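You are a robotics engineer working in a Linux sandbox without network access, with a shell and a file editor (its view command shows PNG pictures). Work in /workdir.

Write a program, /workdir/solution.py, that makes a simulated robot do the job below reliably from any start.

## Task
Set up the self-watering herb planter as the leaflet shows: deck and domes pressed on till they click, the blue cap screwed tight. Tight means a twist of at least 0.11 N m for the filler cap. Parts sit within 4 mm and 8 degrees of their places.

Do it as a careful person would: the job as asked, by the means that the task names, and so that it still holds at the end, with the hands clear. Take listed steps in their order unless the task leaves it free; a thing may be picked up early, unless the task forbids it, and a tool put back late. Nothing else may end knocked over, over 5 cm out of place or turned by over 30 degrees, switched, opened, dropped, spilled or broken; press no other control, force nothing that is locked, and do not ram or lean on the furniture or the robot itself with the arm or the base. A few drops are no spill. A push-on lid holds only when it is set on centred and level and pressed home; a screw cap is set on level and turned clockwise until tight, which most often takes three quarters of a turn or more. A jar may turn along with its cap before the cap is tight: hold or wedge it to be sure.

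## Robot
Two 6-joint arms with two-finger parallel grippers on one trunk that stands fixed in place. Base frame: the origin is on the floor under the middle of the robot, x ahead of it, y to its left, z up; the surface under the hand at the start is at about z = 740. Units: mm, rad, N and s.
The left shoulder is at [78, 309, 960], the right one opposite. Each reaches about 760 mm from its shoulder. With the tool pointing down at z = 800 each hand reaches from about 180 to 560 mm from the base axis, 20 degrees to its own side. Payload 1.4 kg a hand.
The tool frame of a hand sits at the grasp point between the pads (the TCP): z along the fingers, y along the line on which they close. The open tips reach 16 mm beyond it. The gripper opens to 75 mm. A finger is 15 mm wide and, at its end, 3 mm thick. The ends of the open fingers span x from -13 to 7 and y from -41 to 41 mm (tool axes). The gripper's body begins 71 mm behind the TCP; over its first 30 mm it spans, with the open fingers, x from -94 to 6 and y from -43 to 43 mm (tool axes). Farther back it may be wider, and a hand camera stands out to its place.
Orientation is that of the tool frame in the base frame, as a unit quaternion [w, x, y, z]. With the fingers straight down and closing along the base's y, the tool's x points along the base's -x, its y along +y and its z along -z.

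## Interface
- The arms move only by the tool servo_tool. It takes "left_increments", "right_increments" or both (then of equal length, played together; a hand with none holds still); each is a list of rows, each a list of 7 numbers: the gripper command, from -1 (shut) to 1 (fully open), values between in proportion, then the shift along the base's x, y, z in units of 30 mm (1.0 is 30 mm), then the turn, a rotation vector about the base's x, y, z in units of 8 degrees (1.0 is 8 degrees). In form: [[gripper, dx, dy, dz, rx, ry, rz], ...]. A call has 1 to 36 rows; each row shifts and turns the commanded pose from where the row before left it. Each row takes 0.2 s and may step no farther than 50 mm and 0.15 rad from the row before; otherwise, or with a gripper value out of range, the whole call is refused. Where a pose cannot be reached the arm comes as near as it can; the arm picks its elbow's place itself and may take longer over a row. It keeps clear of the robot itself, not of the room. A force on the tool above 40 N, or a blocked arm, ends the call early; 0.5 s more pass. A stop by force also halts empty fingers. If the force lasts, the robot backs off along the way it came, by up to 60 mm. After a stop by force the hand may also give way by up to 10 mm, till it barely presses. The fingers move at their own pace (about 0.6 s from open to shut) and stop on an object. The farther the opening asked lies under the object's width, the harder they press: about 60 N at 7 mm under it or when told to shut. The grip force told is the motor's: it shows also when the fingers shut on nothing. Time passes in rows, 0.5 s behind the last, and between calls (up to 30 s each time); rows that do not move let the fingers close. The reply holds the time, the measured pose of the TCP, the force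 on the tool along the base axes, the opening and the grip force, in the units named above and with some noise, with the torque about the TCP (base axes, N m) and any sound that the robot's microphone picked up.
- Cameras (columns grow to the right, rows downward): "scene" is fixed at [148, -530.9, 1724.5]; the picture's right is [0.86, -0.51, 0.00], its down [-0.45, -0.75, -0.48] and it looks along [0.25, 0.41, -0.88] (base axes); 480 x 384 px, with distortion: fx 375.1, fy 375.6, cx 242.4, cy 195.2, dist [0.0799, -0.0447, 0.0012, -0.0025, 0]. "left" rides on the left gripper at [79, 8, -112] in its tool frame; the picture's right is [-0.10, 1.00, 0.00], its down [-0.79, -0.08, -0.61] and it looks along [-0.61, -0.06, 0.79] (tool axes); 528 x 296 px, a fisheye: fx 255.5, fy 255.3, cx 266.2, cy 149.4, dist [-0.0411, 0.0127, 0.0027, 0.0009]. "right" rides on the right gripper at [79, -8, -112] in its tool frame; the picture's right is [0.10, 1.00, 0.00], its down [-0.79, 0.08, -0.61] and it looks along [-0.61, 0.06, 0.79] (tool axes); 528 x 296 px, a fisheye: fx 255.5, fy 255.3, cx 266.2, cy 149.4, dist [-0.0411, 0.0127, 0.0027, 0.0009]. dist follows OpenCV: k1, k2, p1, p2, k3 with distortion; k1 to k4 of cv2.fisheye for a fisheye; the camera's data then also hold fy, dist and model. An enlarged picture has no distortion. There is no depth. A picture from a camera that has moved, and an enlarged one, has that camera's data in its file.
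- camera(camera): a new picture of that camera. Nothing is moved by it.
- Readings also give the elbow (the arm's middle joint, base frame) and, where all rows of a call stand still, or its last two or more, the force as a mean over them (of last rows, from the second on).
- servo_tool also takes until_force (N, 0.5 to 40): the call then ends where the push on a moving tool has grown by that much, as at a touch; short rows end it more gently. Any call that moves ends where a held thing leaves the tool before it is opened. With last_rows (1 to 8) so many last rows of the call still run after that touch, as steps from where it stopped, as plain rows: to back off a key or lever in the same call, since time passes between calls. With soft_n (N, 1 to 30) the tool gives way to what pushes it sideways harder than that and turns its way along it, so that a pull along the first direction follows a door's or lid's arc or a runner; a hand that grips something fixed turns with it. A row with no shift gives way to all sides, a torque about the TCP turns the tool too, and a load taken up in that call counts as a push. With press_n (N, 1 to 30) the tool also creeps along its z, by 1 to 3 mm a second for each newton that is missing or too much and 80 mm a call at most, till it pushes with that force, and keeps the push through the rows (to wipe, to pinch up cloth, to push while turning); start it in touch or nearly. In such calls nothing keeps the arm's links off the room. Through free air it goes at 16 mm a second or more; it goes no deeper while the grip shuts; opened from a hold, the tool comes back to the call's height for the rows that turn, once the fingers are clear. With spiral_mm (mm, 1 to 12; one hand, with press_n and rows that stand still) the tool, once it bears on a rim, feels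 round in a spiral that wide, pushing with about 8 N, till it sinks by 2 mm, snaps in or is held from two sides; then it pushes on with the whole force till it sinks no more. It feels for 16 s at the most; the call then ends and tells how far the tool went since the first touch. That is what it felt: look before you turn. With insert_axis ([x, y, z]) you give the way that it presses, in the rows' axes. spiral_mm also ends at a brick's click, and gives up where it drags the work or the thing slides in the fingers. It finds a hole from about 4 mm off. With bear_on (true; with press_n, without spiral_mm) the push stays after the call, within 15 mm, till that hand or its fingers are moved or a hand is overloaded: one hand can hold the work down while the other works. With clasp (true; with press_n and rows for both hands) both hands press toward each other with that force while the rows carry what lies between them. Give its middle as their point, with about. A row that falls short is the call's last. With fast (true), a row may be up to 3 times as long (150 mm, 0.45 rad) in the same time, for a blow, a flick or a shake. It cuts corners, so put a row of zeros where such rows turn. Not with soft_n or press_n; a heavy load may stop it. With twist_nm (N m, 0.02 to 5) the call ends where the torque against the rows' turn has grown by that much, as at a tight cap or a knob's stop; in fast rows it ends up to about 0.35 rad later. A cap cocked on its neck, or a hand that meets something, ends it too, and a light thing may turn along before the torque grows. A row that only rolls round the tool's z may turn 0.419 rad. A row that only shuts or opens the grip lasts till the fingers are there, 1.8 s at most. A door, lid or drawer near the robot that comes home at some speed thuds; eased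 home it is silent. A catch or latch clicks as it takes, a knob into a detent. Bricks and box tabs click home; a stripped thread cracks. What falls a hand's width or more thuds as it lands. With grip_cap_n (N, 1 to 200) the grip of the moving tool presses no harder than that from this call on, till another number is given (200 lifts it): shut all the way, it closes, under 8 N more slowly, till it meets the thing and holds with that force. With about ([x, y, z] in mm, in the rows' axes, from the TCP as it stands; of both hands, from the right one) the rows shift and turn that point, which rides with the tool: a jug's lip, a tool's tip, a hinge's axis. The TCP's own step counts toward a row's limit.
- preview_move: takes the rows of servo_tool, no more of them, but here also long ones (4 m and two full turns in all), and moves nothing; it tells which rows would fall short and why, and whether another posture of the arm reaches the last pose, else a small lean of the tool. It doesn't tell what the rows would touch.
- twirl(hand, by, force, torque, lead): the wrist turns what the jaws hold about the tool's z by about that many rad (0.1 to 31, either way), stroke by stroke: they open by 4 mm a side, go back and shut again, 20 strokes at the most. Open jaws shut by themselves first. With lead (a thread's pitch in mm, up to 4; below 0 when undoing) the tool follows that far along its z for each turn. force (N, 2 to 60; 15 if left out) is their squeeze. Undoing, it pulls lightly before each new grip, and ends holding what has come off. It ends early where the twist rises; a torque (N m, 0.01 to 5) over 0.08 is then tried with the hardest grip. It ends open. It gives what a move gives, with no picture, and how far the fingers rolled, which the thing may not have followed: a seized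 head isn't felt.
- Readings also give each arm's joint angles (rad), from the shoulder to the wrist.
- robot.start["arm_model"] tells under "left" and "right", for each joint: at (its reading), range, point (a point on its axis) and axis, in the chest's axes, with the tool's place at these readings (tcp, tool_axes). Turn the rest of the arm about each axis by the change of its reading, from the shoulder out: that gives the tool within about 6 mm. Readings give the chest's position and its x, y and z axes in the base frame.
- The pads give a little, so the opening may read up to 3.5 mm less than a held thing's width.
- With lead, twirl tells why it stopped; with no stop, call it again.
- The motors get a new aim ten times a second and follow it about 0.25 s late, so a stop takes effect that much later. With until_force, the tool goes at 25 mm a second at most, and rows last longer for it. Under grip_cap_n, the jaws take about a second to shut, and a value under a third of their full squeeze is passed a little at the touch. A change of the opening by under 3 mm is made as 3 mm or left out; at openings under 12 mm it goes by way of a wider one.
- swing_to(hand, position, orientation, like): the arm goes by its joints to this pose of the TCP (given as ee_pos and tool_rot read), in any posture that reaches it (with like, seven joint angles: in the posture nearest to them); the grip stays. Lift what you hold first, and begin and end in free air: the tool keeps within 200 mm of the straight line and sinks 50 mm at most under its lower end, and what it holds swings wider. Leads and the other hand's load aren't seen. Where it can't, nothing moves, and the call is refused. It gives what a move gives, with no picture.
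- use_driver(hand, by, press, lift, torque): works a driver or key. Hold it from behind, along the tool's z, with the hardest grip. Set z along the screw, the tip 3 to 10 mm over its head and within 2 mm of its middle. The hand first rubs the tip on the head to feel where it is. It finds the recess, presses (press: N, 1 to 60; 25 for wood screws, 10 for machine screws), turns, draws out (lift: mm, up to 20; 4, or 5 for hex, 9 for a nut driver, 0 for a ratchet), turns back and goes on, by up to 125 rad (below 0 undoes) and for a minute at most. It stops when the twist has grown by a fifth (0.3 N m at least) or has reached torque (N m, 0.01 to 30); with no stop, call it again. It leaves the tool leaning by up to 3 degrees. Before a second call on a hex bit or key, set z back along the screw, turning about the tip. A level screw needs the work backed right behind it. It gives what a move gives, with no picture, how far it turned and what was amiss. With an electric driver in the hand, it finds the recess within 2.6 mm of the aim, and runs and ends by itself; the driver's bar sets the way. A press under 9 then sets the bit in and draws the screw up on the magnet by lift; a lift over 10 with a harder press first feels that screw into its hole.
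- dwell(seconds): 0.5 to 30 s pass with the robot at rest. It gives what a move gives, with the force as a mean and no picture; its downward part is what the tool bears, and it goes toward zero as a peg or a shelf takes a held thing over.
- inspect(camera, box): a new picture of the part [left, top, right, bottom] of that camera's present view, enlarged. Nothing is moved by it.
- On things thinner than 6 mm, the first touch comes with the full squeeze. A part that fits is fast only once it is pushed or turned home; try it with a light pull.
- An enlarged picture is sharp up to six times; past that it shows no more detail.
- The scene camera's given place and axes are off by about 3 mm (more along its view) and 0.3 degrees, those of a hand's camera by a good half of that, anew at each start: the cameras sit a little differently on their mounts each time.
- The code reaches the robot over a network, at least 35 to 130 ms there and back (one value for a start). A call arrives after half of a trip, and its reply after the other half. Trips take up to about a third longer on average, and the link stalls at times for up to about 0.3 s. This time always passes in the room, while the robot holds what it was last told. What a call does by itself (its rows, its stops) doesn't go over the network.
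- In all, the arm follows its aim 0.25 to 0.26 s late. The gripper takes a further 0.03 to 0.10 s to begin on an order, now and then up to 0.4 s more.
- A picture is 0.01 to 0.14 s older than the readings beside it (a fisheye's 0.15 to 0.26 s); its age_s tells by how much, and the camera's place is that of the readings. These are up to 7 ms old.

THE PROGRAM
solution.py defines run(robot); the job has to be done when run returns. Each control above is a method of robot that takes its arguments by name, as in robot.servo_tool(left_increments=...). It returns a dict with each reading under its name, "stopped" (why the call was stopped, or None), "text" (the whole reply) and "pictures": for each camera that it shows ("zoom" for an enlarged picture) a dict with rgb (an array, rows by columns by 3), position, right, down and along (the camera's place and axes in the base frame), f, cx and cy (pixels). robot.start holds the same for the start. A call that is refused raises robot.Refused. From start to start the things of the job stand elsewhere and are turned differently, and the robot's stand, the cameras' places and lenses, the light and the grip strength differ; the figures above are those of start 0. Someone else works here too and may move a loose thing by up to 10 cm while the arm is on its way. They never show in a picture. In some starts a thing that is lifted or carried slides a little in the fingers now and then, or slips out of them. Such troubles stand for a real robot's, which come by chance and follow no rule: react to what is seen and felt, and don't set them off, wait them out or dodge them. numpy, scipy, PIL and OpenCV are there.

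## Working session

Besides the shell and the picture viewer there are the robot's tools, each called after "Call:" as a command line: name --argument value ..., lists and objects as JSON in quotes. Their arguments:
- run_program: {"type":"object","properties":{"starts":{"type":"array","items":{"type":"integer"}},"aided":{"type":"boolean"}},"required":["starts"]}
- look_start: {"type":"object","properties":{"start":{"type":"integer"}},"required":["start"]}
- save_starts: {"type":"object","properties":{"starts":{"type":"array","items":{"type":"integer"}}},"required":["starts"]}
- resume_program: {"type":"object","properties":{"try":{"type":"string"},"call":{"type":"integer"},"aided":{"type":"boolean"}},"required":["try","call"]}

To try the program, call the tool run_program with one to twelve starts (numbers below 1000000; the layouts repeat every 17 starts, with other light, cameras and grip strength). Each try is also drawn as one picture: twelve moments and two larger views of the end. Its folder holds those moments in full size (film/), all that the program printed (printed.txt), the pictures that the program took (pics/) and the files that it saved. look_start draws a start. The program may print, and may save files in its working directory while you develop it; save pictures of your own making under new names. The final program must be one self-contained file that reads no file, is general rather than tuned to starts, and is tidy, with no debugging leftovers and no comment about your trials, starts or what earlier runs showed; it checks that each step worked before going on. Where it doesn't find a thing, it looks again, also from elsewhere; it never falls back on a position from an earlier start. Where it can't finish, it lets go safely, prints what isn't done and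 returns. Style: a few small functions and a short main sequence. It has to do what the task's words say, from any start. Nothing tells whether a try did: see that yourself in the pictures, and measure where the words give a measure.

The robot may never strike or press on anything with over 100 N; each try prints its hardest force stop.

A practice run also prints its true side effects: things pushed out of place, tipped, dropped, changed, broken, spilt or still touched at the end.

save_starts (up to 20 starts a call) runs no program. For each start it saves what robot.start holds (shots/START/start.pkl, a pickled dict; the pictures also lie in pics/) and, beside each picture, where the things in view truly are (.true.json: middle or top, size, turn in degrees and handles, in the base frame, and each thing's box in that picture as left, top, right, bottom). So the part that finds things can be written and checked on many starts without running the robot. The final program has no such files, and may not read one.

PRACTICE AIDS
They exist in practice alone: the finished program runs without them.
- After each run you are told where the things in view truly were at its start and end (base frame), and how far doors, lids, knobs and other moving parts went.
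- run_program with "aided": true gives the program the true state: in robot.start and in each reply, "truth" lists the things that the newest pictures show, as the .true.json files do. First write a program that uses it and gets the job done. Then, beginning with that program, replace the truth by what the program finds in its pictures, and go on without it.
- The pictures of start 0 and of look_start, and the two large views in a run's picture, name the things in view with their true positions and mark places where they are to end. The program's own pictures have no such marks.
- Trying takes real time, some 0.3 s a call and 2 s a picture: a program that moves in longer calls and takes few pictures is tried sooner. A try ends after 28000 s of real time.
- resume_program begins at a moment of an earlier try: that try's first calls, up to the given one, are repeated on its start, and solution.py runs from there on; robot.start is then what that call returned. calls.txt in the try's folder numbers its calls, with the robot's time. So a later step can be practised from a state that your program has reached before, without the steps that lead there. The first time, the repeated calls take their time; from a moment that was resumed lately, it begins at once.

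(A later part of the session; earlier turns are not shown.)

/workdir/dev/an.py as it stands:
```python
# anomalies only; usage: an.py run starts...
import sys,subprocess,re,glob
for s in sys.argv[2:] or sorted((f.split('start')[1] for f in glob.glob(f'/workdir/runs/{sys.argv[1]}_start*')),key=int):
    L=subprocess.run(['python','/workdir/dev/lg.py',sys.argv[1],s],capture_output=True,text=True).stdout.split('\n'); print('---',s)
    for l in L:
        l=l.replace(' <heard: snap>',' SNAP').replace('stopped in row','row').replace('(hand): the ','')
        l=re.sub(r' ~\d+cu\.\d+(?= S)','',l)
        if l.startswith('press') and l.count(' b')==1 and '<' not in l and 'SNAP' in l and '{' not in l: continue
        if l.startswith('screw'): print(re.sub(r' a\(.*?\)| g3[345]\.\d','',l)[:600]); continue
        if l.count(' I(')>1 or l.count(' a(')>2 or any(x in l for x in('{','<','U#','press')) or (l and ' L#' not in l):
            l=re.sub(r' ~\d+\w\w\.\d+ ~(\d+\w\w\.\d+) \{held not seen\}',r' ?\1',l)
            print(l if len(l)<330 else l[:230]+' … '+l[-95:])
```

```bash
cd /workdir; python dev/an.py 021 | cut -c1-420
```

```text
--- 83
float@424,-292,740 R10 w6 >469,-186,747 c1.04 a(3,-1,0) g5.2 h#31(-2,0,0,0,-1,0) O(2,-1,29,1) I(-2,-2,18,0) R(2,1,10,0) D(1,2,-5,0) L#35(0,1,-1,0) {stock behind pellet 1.6 6.4}
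pellet@497,-458,744 R0 w32 >336,-456,740 c1.15 a(0,-1,-1) g30.3 h#60(0,0,-1,0,-1,0) D(2,-1,4,0) L#61(4,-1,3,1) {stock behind cap 4.1 6.2}
cup@580,132,740 L28 w40 >501,24,783 c1.77 ~74cu.01 a(2,0,-1) g0.0
cup@576,137,742 L28 w40 >501,24,783 c1.77 ~75cu.00 {find cup [576.5 137.4 741.8]} ~76cu.01 {found cup [633.1  74.  741.9] 0.45}
mint@540,-356,748 R20 w36 >452,-115,809 c1.21 a(6,-2,0) a(5,3,1) a(-1,0,0) g35.1 h#208(0,0,0,0,0,1) O(3,3,23,0) I(-5,-1,13,2) R(0,1,6,0) D(-1,2,-2,1) S(1,1,1,0) L#214(0,2,2,0)
cap@600,-212,740 R20 w35 >518,-185,818 c7.7 ~215ca.00 {find cap [ 600. -212.  740.]} ~216ca.00 {found cap [ 602.9 -210.8  740.3] 1.14}
cap@603,-211,740 R20 w35 >518,-185,818 c7.77 ~218ca.00 {find cap [ 602.9 -210.8  740.3]} ~219ca.00 {found cap [ 602.2 -211.   740.1] 0.74}
cap@602,-211,740 R20 w35 >518,-185,818 c8.0 ~221ca.10 {find cap [ 602.2 -211.   740.1]} ~222ca.45 {found cap [ 602.9 -212.3  740.9] 1.42}
cap@603,-212,741 R20 w35 >518,-185,818 c8.61 ~224ca.31 {find cap [ 602.9 -212.3  740.9]} ~225ca.00 {found cap [ 602.1 -210.3  740.3] 0.97}
cap@602,-210,740 R20 w35 >518,-185,818 c9.52 ~227ca.00 {find cap [ 602.1 -210.3  740.3]} ~228ca.00 {found cap [ 602.7 -210.8  741.2] 1.4}
cap@603,-211,741 R20 w35 >518,-185,818 c9.16 ~230ca.05 {find cap [ 602.7 -210.8  741.2]} ~231ca.34 {found cap [ 603.6 -213.1  740.1] 0.96}
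cap@604,-213,740 R20 w35 >518,-185,818 c10.0 a(2,0,-3) a(1,0,-2) g34.4 {way -10.0} h#238(0,0,-2,0,0,0) O(1,-4,13,1) I(0,-1,0,1) S(1,0,0,1) L#244(2,1,-1,0)
screw@520,-186,818 R20 79/0.1/5.6 80/0.07/4.9 80/0.06/3.9 80/0.07/3.2 79/0.14/2.8 79/0.13/2.1 80/0.1/0.5 80/0.1/0.1 78/0.3/-0.7 79/0.26/-1.4 78/0.3/-1.5 78/0.3/-1.4 79/0.24/-1.5
--- 84
pellet@792,348,740 L62 w32 >544,220,740 c6.7 a(3,-4,1) g30.2 ~105pe.37 ~105pe.37 h#105(-7,2,8,-1,-14,1)
basil@544,-404,748 R41 w36 >519,70,812 c2.08 a(4,2,2) g35.0 h#158(-1,0,4,2,1,0) O(1,0,18,2) I(3,2,11,2) R(0,2,11,1) S(0,5,12,1) O(0,-1,19,1) I(-1,2,12,1) R(-6,0,3,1) D(-7,0,-2,1) S(-5,2,-1,1) L#168(-9,1,1,0)
screw@582,-141,818 R35 59/0.1/6.2 60/0.05/6.2 60/0.08/5.9 60/0.04/5.5 60/0.03/5.1 60/-0.01/4.7 60/0.08/4.1 60/0.09/3.7 60/0.09/3.4 59/0.09/2.8 60/0.08/2.3 59/0.15/1.8 59/0.27/1.5 59/0.25/1.0 58/0.31/0.8 59/0.31/0.6 59/0.2/0.6 59/0.2/0.7 59/0.24/0.9
--- 85
thyme@540,-228,748 R47 w36 >510,76,811 c2.76 a(2,-2,1) g35.3 h#183(0,2,1,-2,-2,1) {REACH}
screw@535,-79,818 R35 79/0.14/7.2 80/0.08/6.4 80/0.03/6.0 79/0.09/4.8 79/0.14/4.4 79/0.15/3.9 79/0.11/3.4 79/0.1/2.5 79/0.13/1.9 79/0.05/0.9 79/0.24/0.1 79/0.28/0.5 79/0.3/0.3 79/0.29/0.2
--- 86
wick@780,-252,740 R62 w10 >342,43,752 c7.31 a(-3,6,1) a(0,-2,-1) g8.5 {way -3.8} h#19(0,1,0,0,0,0) D(2,0,0,0) L#21(1,2,0,0)
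dome@452,316,740 L20 w48 >550,138,815 c1.54 a(6,1,1) a(6,1,1) a(1,-2,0) g47.0 h#120(-2,1,0,0,0,0) O(1,2,25,0) N(1,2,20,0) I(0,1,4,1) D(0,0,0,1) S(0,-1,1,1) L#128(1,0,2,0)
screw@553,-74,818 R41 79/0.15/7.8 79/0.13/7.0 80/0.13/6.4 79/0.09/5.5 80/0.07/4.9 79/0.08/4.1 80/0.01/3.6 80/0.08/2.9 79/0.16/2.1 79/0.26/1.9 79/0.21/1.7 78/0.27/1.5 79/0.2/1.6
--- 87
wick@480,-256,740 R35 w10 >531,29,746 c2.11 a(2,1,-2) g8.7 h#4(-2,1,-3,0,0,0) ~5wi.00 ~5wi.25 ~5wi.43 ?5wi.46 O(1,-2,19,0) I(1,-2,3,0) D(0,-2,-2,0) L#8(0,0,0,0)
dome@412,376,740 L28 w48 >533,30,815 c1.63 ~111do.19 {find dome [412. 376. 740.]} ~112do.06 {found dome [449.5 323.1 740.8] 0.58}
mint@556,-152,748 R47 w36 >584,27,812 c14.42 a(0,2,-1) g35.1 h#160(0,0,-1,0,-2,-1) O(1,-3,18,2) I(0,0,13,2) R(-2,0,4,0) D(-2,0,-1,0) ~163mi.45 ~163mi.40 ~163mi.45 ~163mi.45 S(9,0,2,18) {REACH} {TROUBLE set_markers there is no way to bring the mint to its}
--- 88
deck@362,47,740 L-15 w8 >362,47,740 c4.03 a(2,-3,2) g7.7 {way -10.9} h#49(-3,0,4,0,0,0) D(-2,2,2,1) L#50(-3,4,1,1)
deck@364,42,741 L20 w70 >523,20,800 c2.5 a(2,-1,-2) g69.6 h#54(-2,0,-2,0,-1,0) O(1,1,27,1) N(2,1,11,0) I(-3,2,7,1) R(-4,2,2,1) S(-6,-1,2,2) O(3,2,11,0) I(3,2,6,1) R(4,2,3,0) S(1,0,3,1) L#61(0,0,0,0)
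dome@452,492,740 L28 w48 >519,57,814 c1.61
mint@560,-292,748 R47 w36 >570,56,812 c3.11 a(4,0,-1) g35.0 h#171(0,0,-1,0,-1,1) O(2,-2,17,2) I(-2,0,11,3) R(-2,0,2,0) D(-3,1,-2,0) ~174mi.00 ~174mi.00 ~174mi.00 ?174mi.00 S(-1,1,0,0) L#177(0,1,0,0)
cap@368,-360,740 R47 w35 >509,131,817 c3.25 a(3,-6,0) a(1,-3,0) g33.8 h#205(0,0,0,0,0,1) O(0,-5,6,1) I(2,0,-1,0) S(5,2,-1,1) O(3,1,0,1) I(3,2,-1,1) S(4,2,0,1) L#215(3,1,0,0)
screw@502,130,818 L28 100/0.1/7.1 100/0.06/6.9 100/0.04/6.4 100/0.1/5.2 100/0.04/4.7 100/0.06/3.5 100/0.09/3.0 <row 16 torque grew by the> 46/inf/2.3 100/0.07/1.9 <row 28 held thing the too> 93/inf/1.9 100/0.1/2.0
--- 89
wick@544,-376,740 R35 w10 >519,73,747 c2.32 a(1,4,0) g9.0 h#22(1,0,-1,0,0,0) O(2,-3,17,1) I(2,0,8,2) D(1,0,6,2) O(-1,-2,15,1) I(1,3,10,0) D(5,6,8,1) O(2,-1,18,0) I(9,4,10,1) R(1,0,3,0) D(-1,-1,-6,0) L#30(-1,0,0,0)
deck@288,39,740 L0 w8 >343,79,740 c3.27 a(0,-2,1) g7.6 {way -1.3} h#43(-1,0,1,0,0,0) D(-1,0,0,0) L#44(-3,0,0,0)
mint@504,-252,748 R47 w36 >572,69,811 c3.67 a(3,-1,-1) g35.2 h#156(0,1,-1,-1,-2,1) O(1,1,22,1) I(0,3,13,1) R(0,3,13,1) S(4,5,21,1) O(-2,2,15,0) I(2,3,14,1) R(-9,2,2,1) D(-11,4,1,1) ~163mi.56 ~163mi.58 ~163mi.57 ?163mi.59 S(-9,3,0, … O(0,1,19,0) I(4,4,13,1) R(0,1,12,1) S(0,0,12,1) O(0,0,18,0) I(0,6,13,1) R(0,6,13,1) S(2,5,13,1)
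screw@509,144,817 L20 100/-0.02/8.1 100/0.07/6.5 100/0.06/5.6 100/0.04/4.9 100/0.04/4.3 99/0.11/3.2 100/0.06/2.4 99/0.23/1.5 99/0.27/1.5 99/0.2/1.4 99/0.25/1.4
--- 90
wick@680,-456,740 R41 w10 >570,-54,748 c3.69 a(0,-2,-2) g8.7 h#23(0,0,-2,0,0,0) ~24wi.54 O(0,-1,16,0) I(2,2,9,1) D(2,2,6,1) O(1,-1,23,1) I(1,0,8,0) D(0,0,-5,0) L#29(0,0,0,0)
cup@312,400,740 L35 w40 >569,-55,784 c2.91 a(-1,1,0) g38.4 h#77(1,0,0,0,0,0) O(-1,3,31,1) I(3,0,27,0) R(-1,-1,22,0) D(1,-1,20,1) O(2,2,41,0) I(0,1,21,1) D(0,0,0,1) L#83(1,1,1,0)
screw@573,-126,819 R35 79/0.11/6.6 79/0.06/7.4 80/0.09/6.5 80/-0.03/5.9 80/0.02/5.0 80/0.02/4.5 80/0.04/3.9 80/0.03/3.0 79/0.2/2.1 79/0.16/1.5 80/0.05/1.6 80/0.13/0.0 79/0.12/1.8 80/0.07/1.6
--- 92
dome@556,436,740 L35 w48 >567,28,814 c2.31 ~132do.19 {find dome [556. 436. 740.]} ~133do.05 {found dome [616.5 393.  740.9] 0.64}
screw@542,-110,818 R35 80/0.07/6.5 80/0.03/6.4 80/0.03/5.8 80/0.04/4.9 80/0.05/4.5 80/0.04/3.9 80/0.06/3.3 80/0.08/2.4 79/0.17/1.9 79/0.25/0.8 79/0.17/0.7 79/0.3/0.7 78/0.31/1.6
--- 93
cap@620,-268,740 R28 w35 >579,-151,818 c2.28 a(3,-4,-2) g33.7 h#200(-1,0,-1,-1,0,0) O(4,-2,14,1) I(3,-1,5,0) R(2,1,5,1) S(2,1,5,0) O(-1,-2,10,0) I(1,-1,0,0) S(1,0,0,0) L#210(2,0,-1,0)
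screw@579,-152,819 R35 60/0.05/6.7 60/0.06/6.2 60/0.08/5.7 60/0.07/5.2 60/0.06/4.8 60/0.06/4.2 60/0.06/4.0 60/0.09/3.6 60/0.04/3.0 60/0.05/2.3 60/0.03/2.0 59/0.2/1.5 59/0.27/1.5 59/0.31/0.8 59/0.3/0.5 58/0.36/0.3 58/0.37/0.1 58/0.33/0.6 59/0.26/0.4
--- 94
cup@412,296,740 L35 w40 >531,-90,783 c2.51 a(3,-3,-1) g38.4 h#78(-1,1,-1,-1,0,0) O(1,3,26,0) I(3,-2,26,1) R(1,0,22,0) D(0,-1,14,1) O(0,1,30,1) I(0,1,24,1) D(0,0,-1,2) L#84(1,1,1,0)
screw@545,-163,819 R35 79/0.04/7.0 79/0.09/6.8 80/0.07/6.6 79/0.12/5.7 79/0.07/4.9 80/0.01/4.3 79/0.09/3.7 79/0.09/2.9 79/0.19/2.2 79/0.28/1.9 78/0.29/1.3 79/0.24/1.5 78/0.34/1.5 78/0.32/1.3
--- 95
float@428,-200,740 R20 w6 >488,-72,746 c1.18 a(1,1,0) g5.0 h#38(0,1,-2,0,0,0) O(1,-5,26,0) I(1,0,14,2) D(0,0,-4,2) L#42(0,1,-1,0) {stock behind pellet 4.0 38.0}
pellet@620,-12,740 R35 w32 >596,-300,740 c5.23 ~45pe.00 a(29,-6,8) ~46pe.00 a(2,0,-3) ~47pe.00 a(4,1,-2) <row 1 force on the tool p> g51.9
pellet@625,-7,740 R41 w32 >596,-300,740 c5.48 ~50pe.00 a(-8,3,-2) ~51pe.00 a(-9,1,-5) ~52pe.00 a(-12,2,-8)
pellet@626,-7,740 R41 w32 >596,-300,740 c6.29 ~55pe.00 a(-10,2,-6) ~56pe.35 a(0,-1,1) g30.1 ~57pe.57 h#57(5,1,1,0,0,0) D(1,0,1,0) L#58(2,0,2,0) {stock behind pellet 3.1 6.8}
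thyme@512,-172,748 R35 w36 >476,70,808 c1.98 a(-1,-2,2) g35.1 h#193(2,0,2,1,-1,-1) O(2,-1,17,0) I(1,1,11,1) R(0,1,5,0) D(-1,1,-2,0) S(6,1,-2,1) O(-1,1,20,0) I(0,2,11,1) R(2,2,6,1) D(2,2,-3,1) S(5,1,-1,1) L#203(0,0,2,0)
screw@538,-74,816 R28 80/0.07/6.6 80/0.05/6.5 80/0.07/5.8 79/0.07/5.5 80/0.06/4.9 80/0.04/4.1 80/0.03/3.4 80/0.08/2.8 79/0.23/2.2 79/0.25/1.6 78/0.31/1.6 79/0.22/1.5 78/0.36/1.5
```

```bash
cd /workdir && python dev/st.py 021 | cut -c1-300; grep -n "##### markers" -A70 runs/021_start87/log.txt | cut -c1-200
```

```text
wick tries {1: 34, 2: 1, 3: 1}
   last in [ 1.1 -0.1  7.5  0.9] sd [1.2 0.5 4.7 0.8]
   last down [ 0.1  0.1 -1.7  0.4] sd [0.5 0.8 0.7 0.3]
   last left [ 0.5  0.4 -0.3  0.2] sd [0.3 0.3 0.3 0.1]
   jams 89:35(2,0,8) 89:35(1,3,10) 90:41(2,2,9)
float tries {1: 12}
   last in [ 0.9 -0.2 13.4  1. ] sd [2.1 0.4 1.7 0.5]
   last down [ 1.1 -0.2 -4.4  1. ] sd [1.3 0.4 1.  0.6]
   last left [ 0.4  0.8 -1.1  0.2] sd [1.  0.8 0.5 0.1]
pellet tries {1: 36}
   last in [ 1.5  0.2 17.1  0.9] sd [1.  0.7 2.1 0.4]
   last down [-0.6  0.1 -5.2  1. ] sd [1.3 0.8 1.3 0.6]
   last left [ 1.4 -0.1 -1.9  0.2] sd [0.4 0.6 0.4 0.1]
deck tries {1: 11, 2: 1}
   last in [-1.   0.   3.4  0.7] sd [1.  0.6 1.9 0.5]
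   last seen [-0.1  0.   2.5  0.6] sd [0.3 0.6 1.3 0.3]
   last left [-0.1  0.   0.1  0.1] sd [0.1 0.  0.1 0. ]
   jams 88:20(-3,2,7)
cup tries {1: 34, 2: 2}
   last in [ 0.   0.3 22.8  1.2] sd [1.  0.7 2.7 0.3]
   last down [-0.6 -0.1 -0.8  1.2] sd [0.4 0.7 0.7 0.4]
   last left [1.  0.5 0.7 0.4] sd [0.3 0.2 0.2 0.1]
   jams 90:35(3,-0,27) 94:35(3,-2,26)
dome tries {1: 36}
   last in [0.7 0.7 2.9 0.8] sd [1.  0.9 2.  0.3]
   last down [ 0.2  0.1 -0.6  0.7] sd [0.5 1.  0.5 0.6]
   last seen [ 0.7 -0.1  1.2  0.6] sd [0.3 0.4 0.3 0.3]
   last left [0.6 0.1 1.4 0.2] sd [0.7 0.4 0.3 0.1]
marker tries {1: 39, 2: 2, 5: 1}
   last in [0.  0.6 8.2 1.3] sd [0.9 1.2 4.9 1. ]
   last down [-0.7  0.4 -1.   0.8] sd [0.9 0.9 0.7 0.8]
   last seen [0.2 0.9 0.8 0.8] sd [0.9 0.6 0.7 0.8]
   last left [0.6 0.9 1.3 0.5] sd [0.7 0.6 0.3 0.4]
cap tries {1: 9, 2: 2}
   last in [ 1.7  0.3 -0.5  0.8] sd [1.5 1.  0.6 0.5]
   last seen [1.3 0.4 0.2 0.4] sd [0.3 0.1 0.4 0.4]
   last left [ 2.   0.6 -0.7  0.5] sd [0.3 0.1 0.4 0.1]
   jams 88:47(2,0,-1) 93:28(3,-1,5)
393:##### markers call 556 t 890 cpu 62
394-== mint [ 556. -152.  748.] right 47 36 to [583.8  27.  812. ] 14.42
395-      ~156 mint 0.92 [ 0.4  1.5  1.8  0.2 -0.2 -1. ]
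396-      ~157 mint 0.94 [-0.5 -0.5  1.   0.3  0.2  1. ]
397-spot mint [ 1.   0.2  2.8  0.1 -0.5 -0. ]
398-      ~158 mint 0.95 [-2.  -2.4 -0.3 -0.2 -0.1  0.6]
399-  at 0 [ 0.2  1.8 -1. ]
400-  grip 35.1 55.5 [ 0.   0.4 -0.9]
401-      ~159 mint 0.91 [-0.6 -0.1  0.6  2.3 -0.3 -0. ]
402-      ~160 planter 0.85 [-0.8  1.3  1.9  0.1 -0.1 -0.1]
403-      ~160 planter 0.88 [-0.1 -0.2  0.1  0.1  0.1  0.2]
404-  held [-0.4  0.3 -1.3  0.5 -2.4 -0.6]
405-      ~161 mint 0.95 [-0.   0.6 -0.5 -1.6 -0.1 -0.2]
406-      ~162 planter 0.89 [ 1.7 -0.6 -0.7 -0.1  0.2 -0.3]
407-  over [ 1.1 -2.7 18.4] 1.64
408-  in [ 0.2  0.4 13.3] 2.24
409-  rub [-2.2  0.3  3.6] 0.17
410-  down [-2.5  0.3 -1.1] 0.15
411-      ~163 mint 0.45 [-0.  -0.  -0.   0.   0.1 -0. ]
412-      ~163 mint 0.40 [ 0. -0. -0.  0. -0.  0.]
413-      ~163 mint 0.45 [-0.  -0.  -0.   0.   0.1 -0. ]
414-      ~163 mint 0.45 [-0.  -0.  -0.   0.   0.1 -0. ]
415-      ~163 mint 0.65 [-0.3 10.1  1.6 17.3 -0.1 -0.4]
416-      ~164 planter 0.88 [ 0.8  0.1  0.6  0.1 -0.1 -0.3]
417-  seen [8.6 0.5 2. ] 17.5
418-REACH
419-TROUBLE set_markers there is no way to bring the mint to its place
```

```bash
cd /workdir && for s in 90 88 93; do echo == $s; sed -n '/== screw/,$p' runs/021_start$s/log.txt | grep -v '~' | cut -c1-260; done
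```

```text
== 90
== screw [ 572.6 -126.3  819. ] right 35 2.1/80/False
spot cap [ 0.2  2.8  0.2  0.8 -0.3  0. ]
  at 0 [-0.2  0.5 -4.5]
  at 1 [1.1 1.  2.1]
  grip 33.8 13.4 [-0.1  0.9  3. ]
  stroke 79 0.11 6.61 0.62 -98.97 -0.01
  at 0 [ 0.8 -0.   3.2]
  at 1 [-2.3 -2.5 -4.3]
  at 2 [ 0.2 -0.1 -0.6]
  grip 34.6 11.6 [ 0.7  0.6 -0.6]
  stroke 79 0.06 7.39 0.62 -98.84 0.05
  at 0 [-1.4  0.7  2.2]
  grip 33.4 10.3 [0.8 0.  1.5]
  stroke 80 0.09 6.46 0.8 -98.74 0.01
  at 0 [ 0.8  1.4 -0.1]
  grip 34.6 14.9 [-2.2 -0.1 -1.6]
  stroke 80 -0.03 5.89 0.8 -98.67 0.01
  at 0 [1.4 1.  0.8]
  grip 34.2 13.7 [0.5 0.1 1.6]
  stroke 80 0.02 5.02 0.75 -98.99 0.03
  at 0 [0.8 0.6 0.8]
  grip 33.4 11.9 [1.  0.5 0.9]
  stroke 80 0.02 4.54 0.88 -98.93 0.06
  at 0 [0.6 0.9 0.8]
  grip 34.2 14.5 [0.8 0.8 0.9]
  stroke 80 0.04 3.91 0.86 -98.94 0.04
  at 0 [2.7 1.  2.2]
  grip 34.2 13.3 [-0.5 -1.3  2.9]
  stroke 80 0.03 3.02 0.96 -99.0 -0.04
  at 0 [2.  1.  1.7]
  grip 33.4 12.9 [ 1.1 -0.   1.9]
  stroke 79 0.2 2.1 2.19 -98.95 0.16
  at 0 [ 0.1 -0.5 -0.5]
  grip 34.6 14.4 [ 0.   0.8 -0. ]
  stroke 79 0.16 1.54 1.35 -98.73 0.05
  at 0 [-0.1  0.2 -1. ]
  grip 34.2 14.9 [-0.3  0.7 -0.6]
  stroke 80 0.05 1.57 0.98 -98.83 0.04
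  at 0 [3.  2.  3.5]
  at 1 [-3.   1.3 -1.4]
  grip 34.2 13.1 [-0.1  0.5 -2.2]
  stroke 80 0.13 0.04 1.08 -98.99 0.09
  at 0 [ 1.2  0.1 -3.9]
  at 1 [-0.2 -0.7 -2.3]
  grip 34.2 14.1 [ 0.   0.2 -2. ]
  stroke 79 0.12 1.75 0.94 -98.92 0.06
  at 0 [-0.5 -0.2  0. ]
  grip 34.2 14.3 [-0.6  0.8  0.4]
  stroke 80 0.07 1.64 1.0 -99.01 -0.01
== 88
== screw [502.3 130.1 817.7] left 28 1.5/100/False
spot cap [ 1.9 -0.2  0.3  0.1 -0.2  0. ]
  at 0 [ 2.   0.5 -0.7]
  grip 34.3 13.2 [ 0.3  1.3 -0. ]
  stroke 100 0.1 7.14 0.79 87.02 0.04
  at 0 [-1.2  0.2  0.8]
  grip 34.3 12.6 [-1.1  0.4  1. ]
  stroke 100 0.06 6.92 0.94 87.0 0.08
  at 0 [0.9 0.6 0.6]
  grip 33.6 11.4 [1.1 0.4 0.7]
  stroke 100 0.04 6.37 0.96 86.98 0.03
  at 0 [-0.1 -0.5  1.5]
  grip 34.3 14.4 [ 0.3 -0.3  1.5]
  stroke 100 0.1 5.23 1.08 86.89 0.04
  at 0 [ 0.9 -0.5  0. ]
  grip 34.3 14.1 [1.3 0.3 0.3]
  stroke 100 0.04 4.7 1.02 86.91 0.02
  at 0 [ 0.3 -0.2  0.7]
  grip 33.6 11.5 [0.4 0.2 0.8]
  stroke 100 0.06 3.48 0.96 86.93 0.06
  at 0 [1.3 0.  0.4]
  grip 34.3 13.8 [ 0.6 -0.2  0.8]
  stroke 100 0.09 2.96 2.01 86.87 -0.01
  at 0 [1.4 0.  0.2]
  grip 34.3 13.9 [-0.2 -0.1  0.5]
   > left stopped in row 16 (left hand): the torque grew by the amount asked; the commanded pose is now the measured one
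  stroke 46 inf 2.31 1.55 86.92 -0.06
  at 0 [ 0.7 -0.2  0.3]
  grip 34.3 14.3 [0.6 0.7 0.5]
  stroke 100 0.07 1.9 1.37 86.92 0.02
  at 0 [-0.3  0.2 -0.4]
  grip 34.3 13.5 [-0.4  0.7 -0.1]
   > left stopped in row 28 (left hand): the held thing left the tool; the commanded pose is now the measured one
  stroke 93 inf 1.91 1.4 86.93 0.01
  at 0 [ 0.5 -0.8 -0. ]
  grip 34.3 13.0 [ 0.8 -0.3 -0.1]
  stroke 100 0.1 1.96 1.34 86.87 0.02
== 93
== screw [ 578.6 -151.9  818.9] right 35 2.5/60/False
spot cap [-0.1  2.9 -0.8  0.7 -0.1  0. ]
  at 0 [-0.4  0.9 -3.6]
  at 1 [-0.7 -2.4 -2.9]
  at 2 [2.  0.1 0.6]
  grip 34.3 12.1 [0.7 1.  1.3]
  stroke 60 0.05 6.73 0.65 -83.15 0.02
  at 0 [-0.8  0.1  2.2]
  grip 34.3 13.3 [-0.6  0.1  2.2]
  stroke 60 0.06 6.23 0.96 -83.27 0.03
  at 0 [2.  0.4 2. ]
  grip 34.5 9.9 [0.8 0.2 4.2]
  stroke 60 0.08 5.71 0.84 -83.25 0.03
  at 0 [ 0.3  1.1 -0.2]
  grip 34.3 13.0 [ 0.1  0.5 -0.1]
  stroke 60 0.07 5.21 0.93 -83.32 0.01
  at 0 [ 1.1  0.1 -0.1]
  grip 34.3 13.7 [1.1 0.3 0.3]
  stroke 60 0.06 4.84 0.91 -83.44 0.05
  at 0 [-0.2  1.9  1. ]
  grip 34.7 10.0 [-1.2  0.4  0.5]
  stroke 60 0.06 4.25 0.95 -83.23 0.03
  at 0 [ 1.3 -0.4 -0.4]
  grip 34.3 13.4 [ 0.5  0.2 -0.1]
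  stroke 60 0.06 4.05 0.88 -83.42 0.04
  at 0 [0.4 0.9 0.8]
  grip 34.3 13.7 [0.2 0.6 1.2]
  stroke 60 0.09 3.57 0.86 -83.26 0.04
  at 0 [-0.3 -0.7  0.8]
  grip 34.3 13.7 [-0.6  0.5  1.1]
  stroke 60 0.04 2.98 0.87 -83.38 0.03
  at 0 [1.8 0.8 1.6]
  grip 34.3 13.5 [ 1.4 -0.5  3. ]
  stroke 60 0.05 2.33 0.85 -83.48 0.03
  at 0 [0.5 1.7 0.6]
  grip 34.3 13.0 [ 0.8 -0.3  0.3]
  stroke 60 0.03 2.03 0.89 -83.39 0.01
  at 0 [1.1 2.8 1.5]
  grip 34.2 13.0 [0.4 0.4 1.7]
  stroke 59 0.2 1.47 0.86 -83.32 0.11
  at 0 [ 2.1 -0.2 -0.8]
  grip 33.8 12.5 [0.4 0.1 0.4]
  stroke 59 0.27 1.46 1.0 -83.46 0.22
  at 0 [-1.6  2.1 -0. ]
  grip 34.5 9.6 [0.1 0.1 2.1]
  stroke 59 0.31 0.75 0.77 -83.46 0.21
  at 0 [-1.2  0.6  0. ]
  grip 34.7 9.0 [-0.3  0.4  0.1]
  stroke 59 0.3 0.49 1.2 -83.49 0.21
  at 0 [0.9 2.4 1.1]
  grip 34.3 13.0 [-0.6 -0.1  1.4]
  stroke 58 0.36 0.35 0.7 -83.61 0.34
  at 0 [0.6 0.3 1.4]
  grip 34.3 14.0 [0.5 0.8 2.3]
  stroke 58 0.37 0.06 1.35 -83.51 0.3
  at 0 [ 1.6  1.6 -1. ]
  grip 34.3 13.2 [-0.4  0.6 -0. ]
  stroke 58 0.33 0.56 0.85 -83.58 0.28
  at 0 [-1.7  1.4 -0.6]
  grip 34.3 13.4 [ 0.1  0.2 -0.9]
  stroke 59 0.26 0.41 1.28 -83.71 0.16
```

```bash
cd /workdir && cat res.sh; cat dev/p13.py; grep -n "#####" runs/021_start88/log.txt runs/021_start90/log.txt; tail -3 runs/021_start88/calls.txt; cat dev/sh3.py; cat dev/dbg.py
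```

```text
#!/bin/sh
# usage: res.sh try step [stop]   (dev build that resumes from a snapshot)
cd /workdir; ./build.sh; python - "$@" <<'P'
import sys,pickle,zlib,base64
b=open(f'runs/{sys.argv[1]}/snap_{sys.argv[2]}.pkl','rb').read()
open('solution.py','a').write(f"STATE={base64.b64encode(zlib.compress(b))!r}\n"+(f"STOP={sys.argv[3]!r}\n" if len(sys.argv)>3 else '')); print('call',pickle.loads(b)['n'])
P
def run(robot):
    a=Arm(robot,'right'); rng=np.random.default_rng(int(robot.start['left_ee_pos'][1]*10)); out=[]; t0=_t.time(); n=0
    def play(cs,tag,goal):
        nonlocal n; q0=a.reading.copy(); a.send(cs); n+=1; out.append((tag,q0,np.array(cs),a.reading.copy(),goal))
    try:
        for P,tilt in (((540,0,860),35),((420,-200,830),12)):
            T=tool_pose(P,rad(30),rad(tilt)); a.follow([a.solve(raised(T,40))]); a.follow([a.solve(T)]); 
            F=np.array([8,28,17,17,17,18])/1000
            # small full-arm moves, leads learnt by direction
            lead=np.array([-F,F]); k=np.arange(6)
            for i in range(10):
                g=a.solve(pose(rng.uniform(-4,4,3))@T)
                for it in range(3):
                    q=a.reading; d=g-q; mv=np.abs(d)>0.0015; w=(d>0)*1; mid=lead.mean(0); L=np.where(mv,lead[w,k],mid); d=d*mv
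                    play([q+(L+mid)/2,q+L,q+L+d*.5,q+L+d*.85,q+L+d,q+L+d,q+d+mid],('lead',it),g)
                    lead[w,k]+=0.8*(g-a.reading)*mv
            # dither
            b=np.zeros(6)
            for i in range(6):
                g=a.solve(pose(rng.uniform(-4,4,3))@T)
                for it in range(2):
                    s=np.array([1,1,-1,1,1,1])
                    play([g+b+s*F*m*(-1)**j for j,m in enumerate(np.linspace(1.7,.6,16)) for _ in range(2)]+[g+b],('dith',it),g)
                    b+=0.8*(g-a.reading)
            # one joint ramps
            for j in (1,2,3,4):
                q=a.reading.copy()
                for d in [12,18,21,24,27,30,33,36,39,42,45,-0,-6,-9,-12,-15,-18,-21,-24,-27] if j!=1 else [15,20,25,30,33,36,39,42,45,48,0,-10,-15,-20,-23,-26,-29,-32,-35]:
                    play([q+np.eye(6)[j]*d/1000]*2,('ramp',j,d),q)
        print('calls',n,_t.time()-t0); t0=_t.time()
        for i in range(3): robot.camera(camera='right')
        print('cam',(_t.time()-t0)/3); t0=_t.time()
        for i in range(3): robot.inspect(camera='right',box=[200,100,300,200])
        print('zoom',(_t.time()-t0)/3); t0=_t.time()
        for i in range(3): a.send([a.reading]*30)
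        print('30 rows',(_t.time()-t0)/3); t0=_t.time()
        for i in range(3): a.send([a.reading]*2)
        print('2 rows',(_t.time()-t0)/3)
    finally: pickle.dump(out,open('probe.pkl','wb'))
runs/021_start88/log.txt:1:##### finding the parts call 0 t 0 cpu 1
runs/021_start88/log.txt:20:##### wicks call 96 t 132 cpu 25
runs/021_start88/log.txt:79:##### float call 174 t 284 cpu 30
runs/021_start88/log.txt:111:##### deck call 224 t 369 cpu 35
runs/021_start88/log.txt:175:##### cups call 313 t 536 cpu 44
runs/021_start88/log.txt:234:##### pellets call 391 t 658 cpu 48
runs/021_start88/log.txt:309:##### domes call 488 t 809 cpu 55
runs/021_start88/log.txt:414:##### markers call 624 t 1027 cpu 63
runs/021_start88/log.txt:487:##### cap call 712 t 1155 cpu 67
runs/021_start90/log.txt:1:##### finding the parts call 0 t 0 cpu 1
runs/021_start90/log.txt:20:##### wicks call 96 t 139 cpu 24
runs/021_start90/log.txt:87:##### float call 180 t 303 cpu 34
runs/021_start90/log.txt:107:##### deck call 205 t 341 cpu 35
runs/021_start90/log.txt:149:##### cups call 263 t 447 cpu 44
runs/021_start90/log.txt:215:##### pellets call 351 t 600 cpu 50
runs/021_start90/log.txt:281:##### domes call 423 t 716 cpu 55
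runs/021_start90/log.txt:384:##### markers call 547 t 917 cpu 62
runs/021_start90/log.txt:476:##### cap call 664 t 1099 cpu 67
843 1458.3 s servo_tool
844 1459.1 s swing_to
845 1463.1 s servo_tool
# show as fitted; usage: sh3.py run cols size start:n ...
exec(open('/workdir/dev/off.py').read())
run,cols,size,*ns=sys.argv[1:]; C={}; ims=[]; size=int(size)
for item in ns:
    s,n=item.split(':'); n=int(n)
    if s not in C: C={s:sights(run,s)}
    L=[o for o in C[s] if o.n==n]; v=L[0].views[0]; k=size/v.size[1]; im=cv2.resize(v.lens['rgb'],None,fx=k,fy=k,interpolation=cv2.INTER_AREA if k<1 else cv2.INTER_CUBIC)
    print(item,*[f'{o.kind} {o.share:.2f}' for o in L])
    for o in {o.kind:o for o in L}.values():
        for u in ((edge_points(v,SHAPES[o.kind],o.seen,o.hiders,7/k)[1]+.5)*k).astype(int): cv2.circle(im,tuple(map(int,u)),1,(255,0,255) if o.kind not in('wick','thyme') else (0,255,255),-1)
    ims.append(im[::-1,::-1])
rows=[np.hstack(ims[i:i+int(cols)]) for i in range(0,len(ims),int(cols))]; show(rows,1)
import pickle, json, glob
np.set_printoptions(precision=2,suppress=True,linewidth=220)
def overlay(view,items,hiders=(),im=None):
    im=view.lens['rgb'].copy() if im is None else im
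    for shape,placed in items:
        pts,px,n,c,r=edge_points(view,shape,placed,hiders)
        for u in px.round().astype(int): im[u[1],u[0]]=(255,0,255)
    return im
def show(ims,n,fn='/workdir/m.png',s=1):
    h=max(i.shape[0] for i in ims);w=max(i.shape[1] for i in ims); W=np.zeros((h*((len(ims)+n-1)//n),w*n,3),np.uint8)
    for k,i in enumerate(ims): W[h*(k//n):h*(k//n)+i.shape[0],w*(k%n):w*(k%n)+i.shape[1]]=i
    cv2.imwrite(fn,cv2.resize(W[:,:,::-1],None,fx=s,fy=s,interpolation=cv2.INTER_AREA))
def rpose(r,h):
    w,x,y,z=r[h+'_tool_rot']; return pose(r[h+'_ee_pos'],Rotation.from_quat([x,y,z,w]).as_matrix())
```

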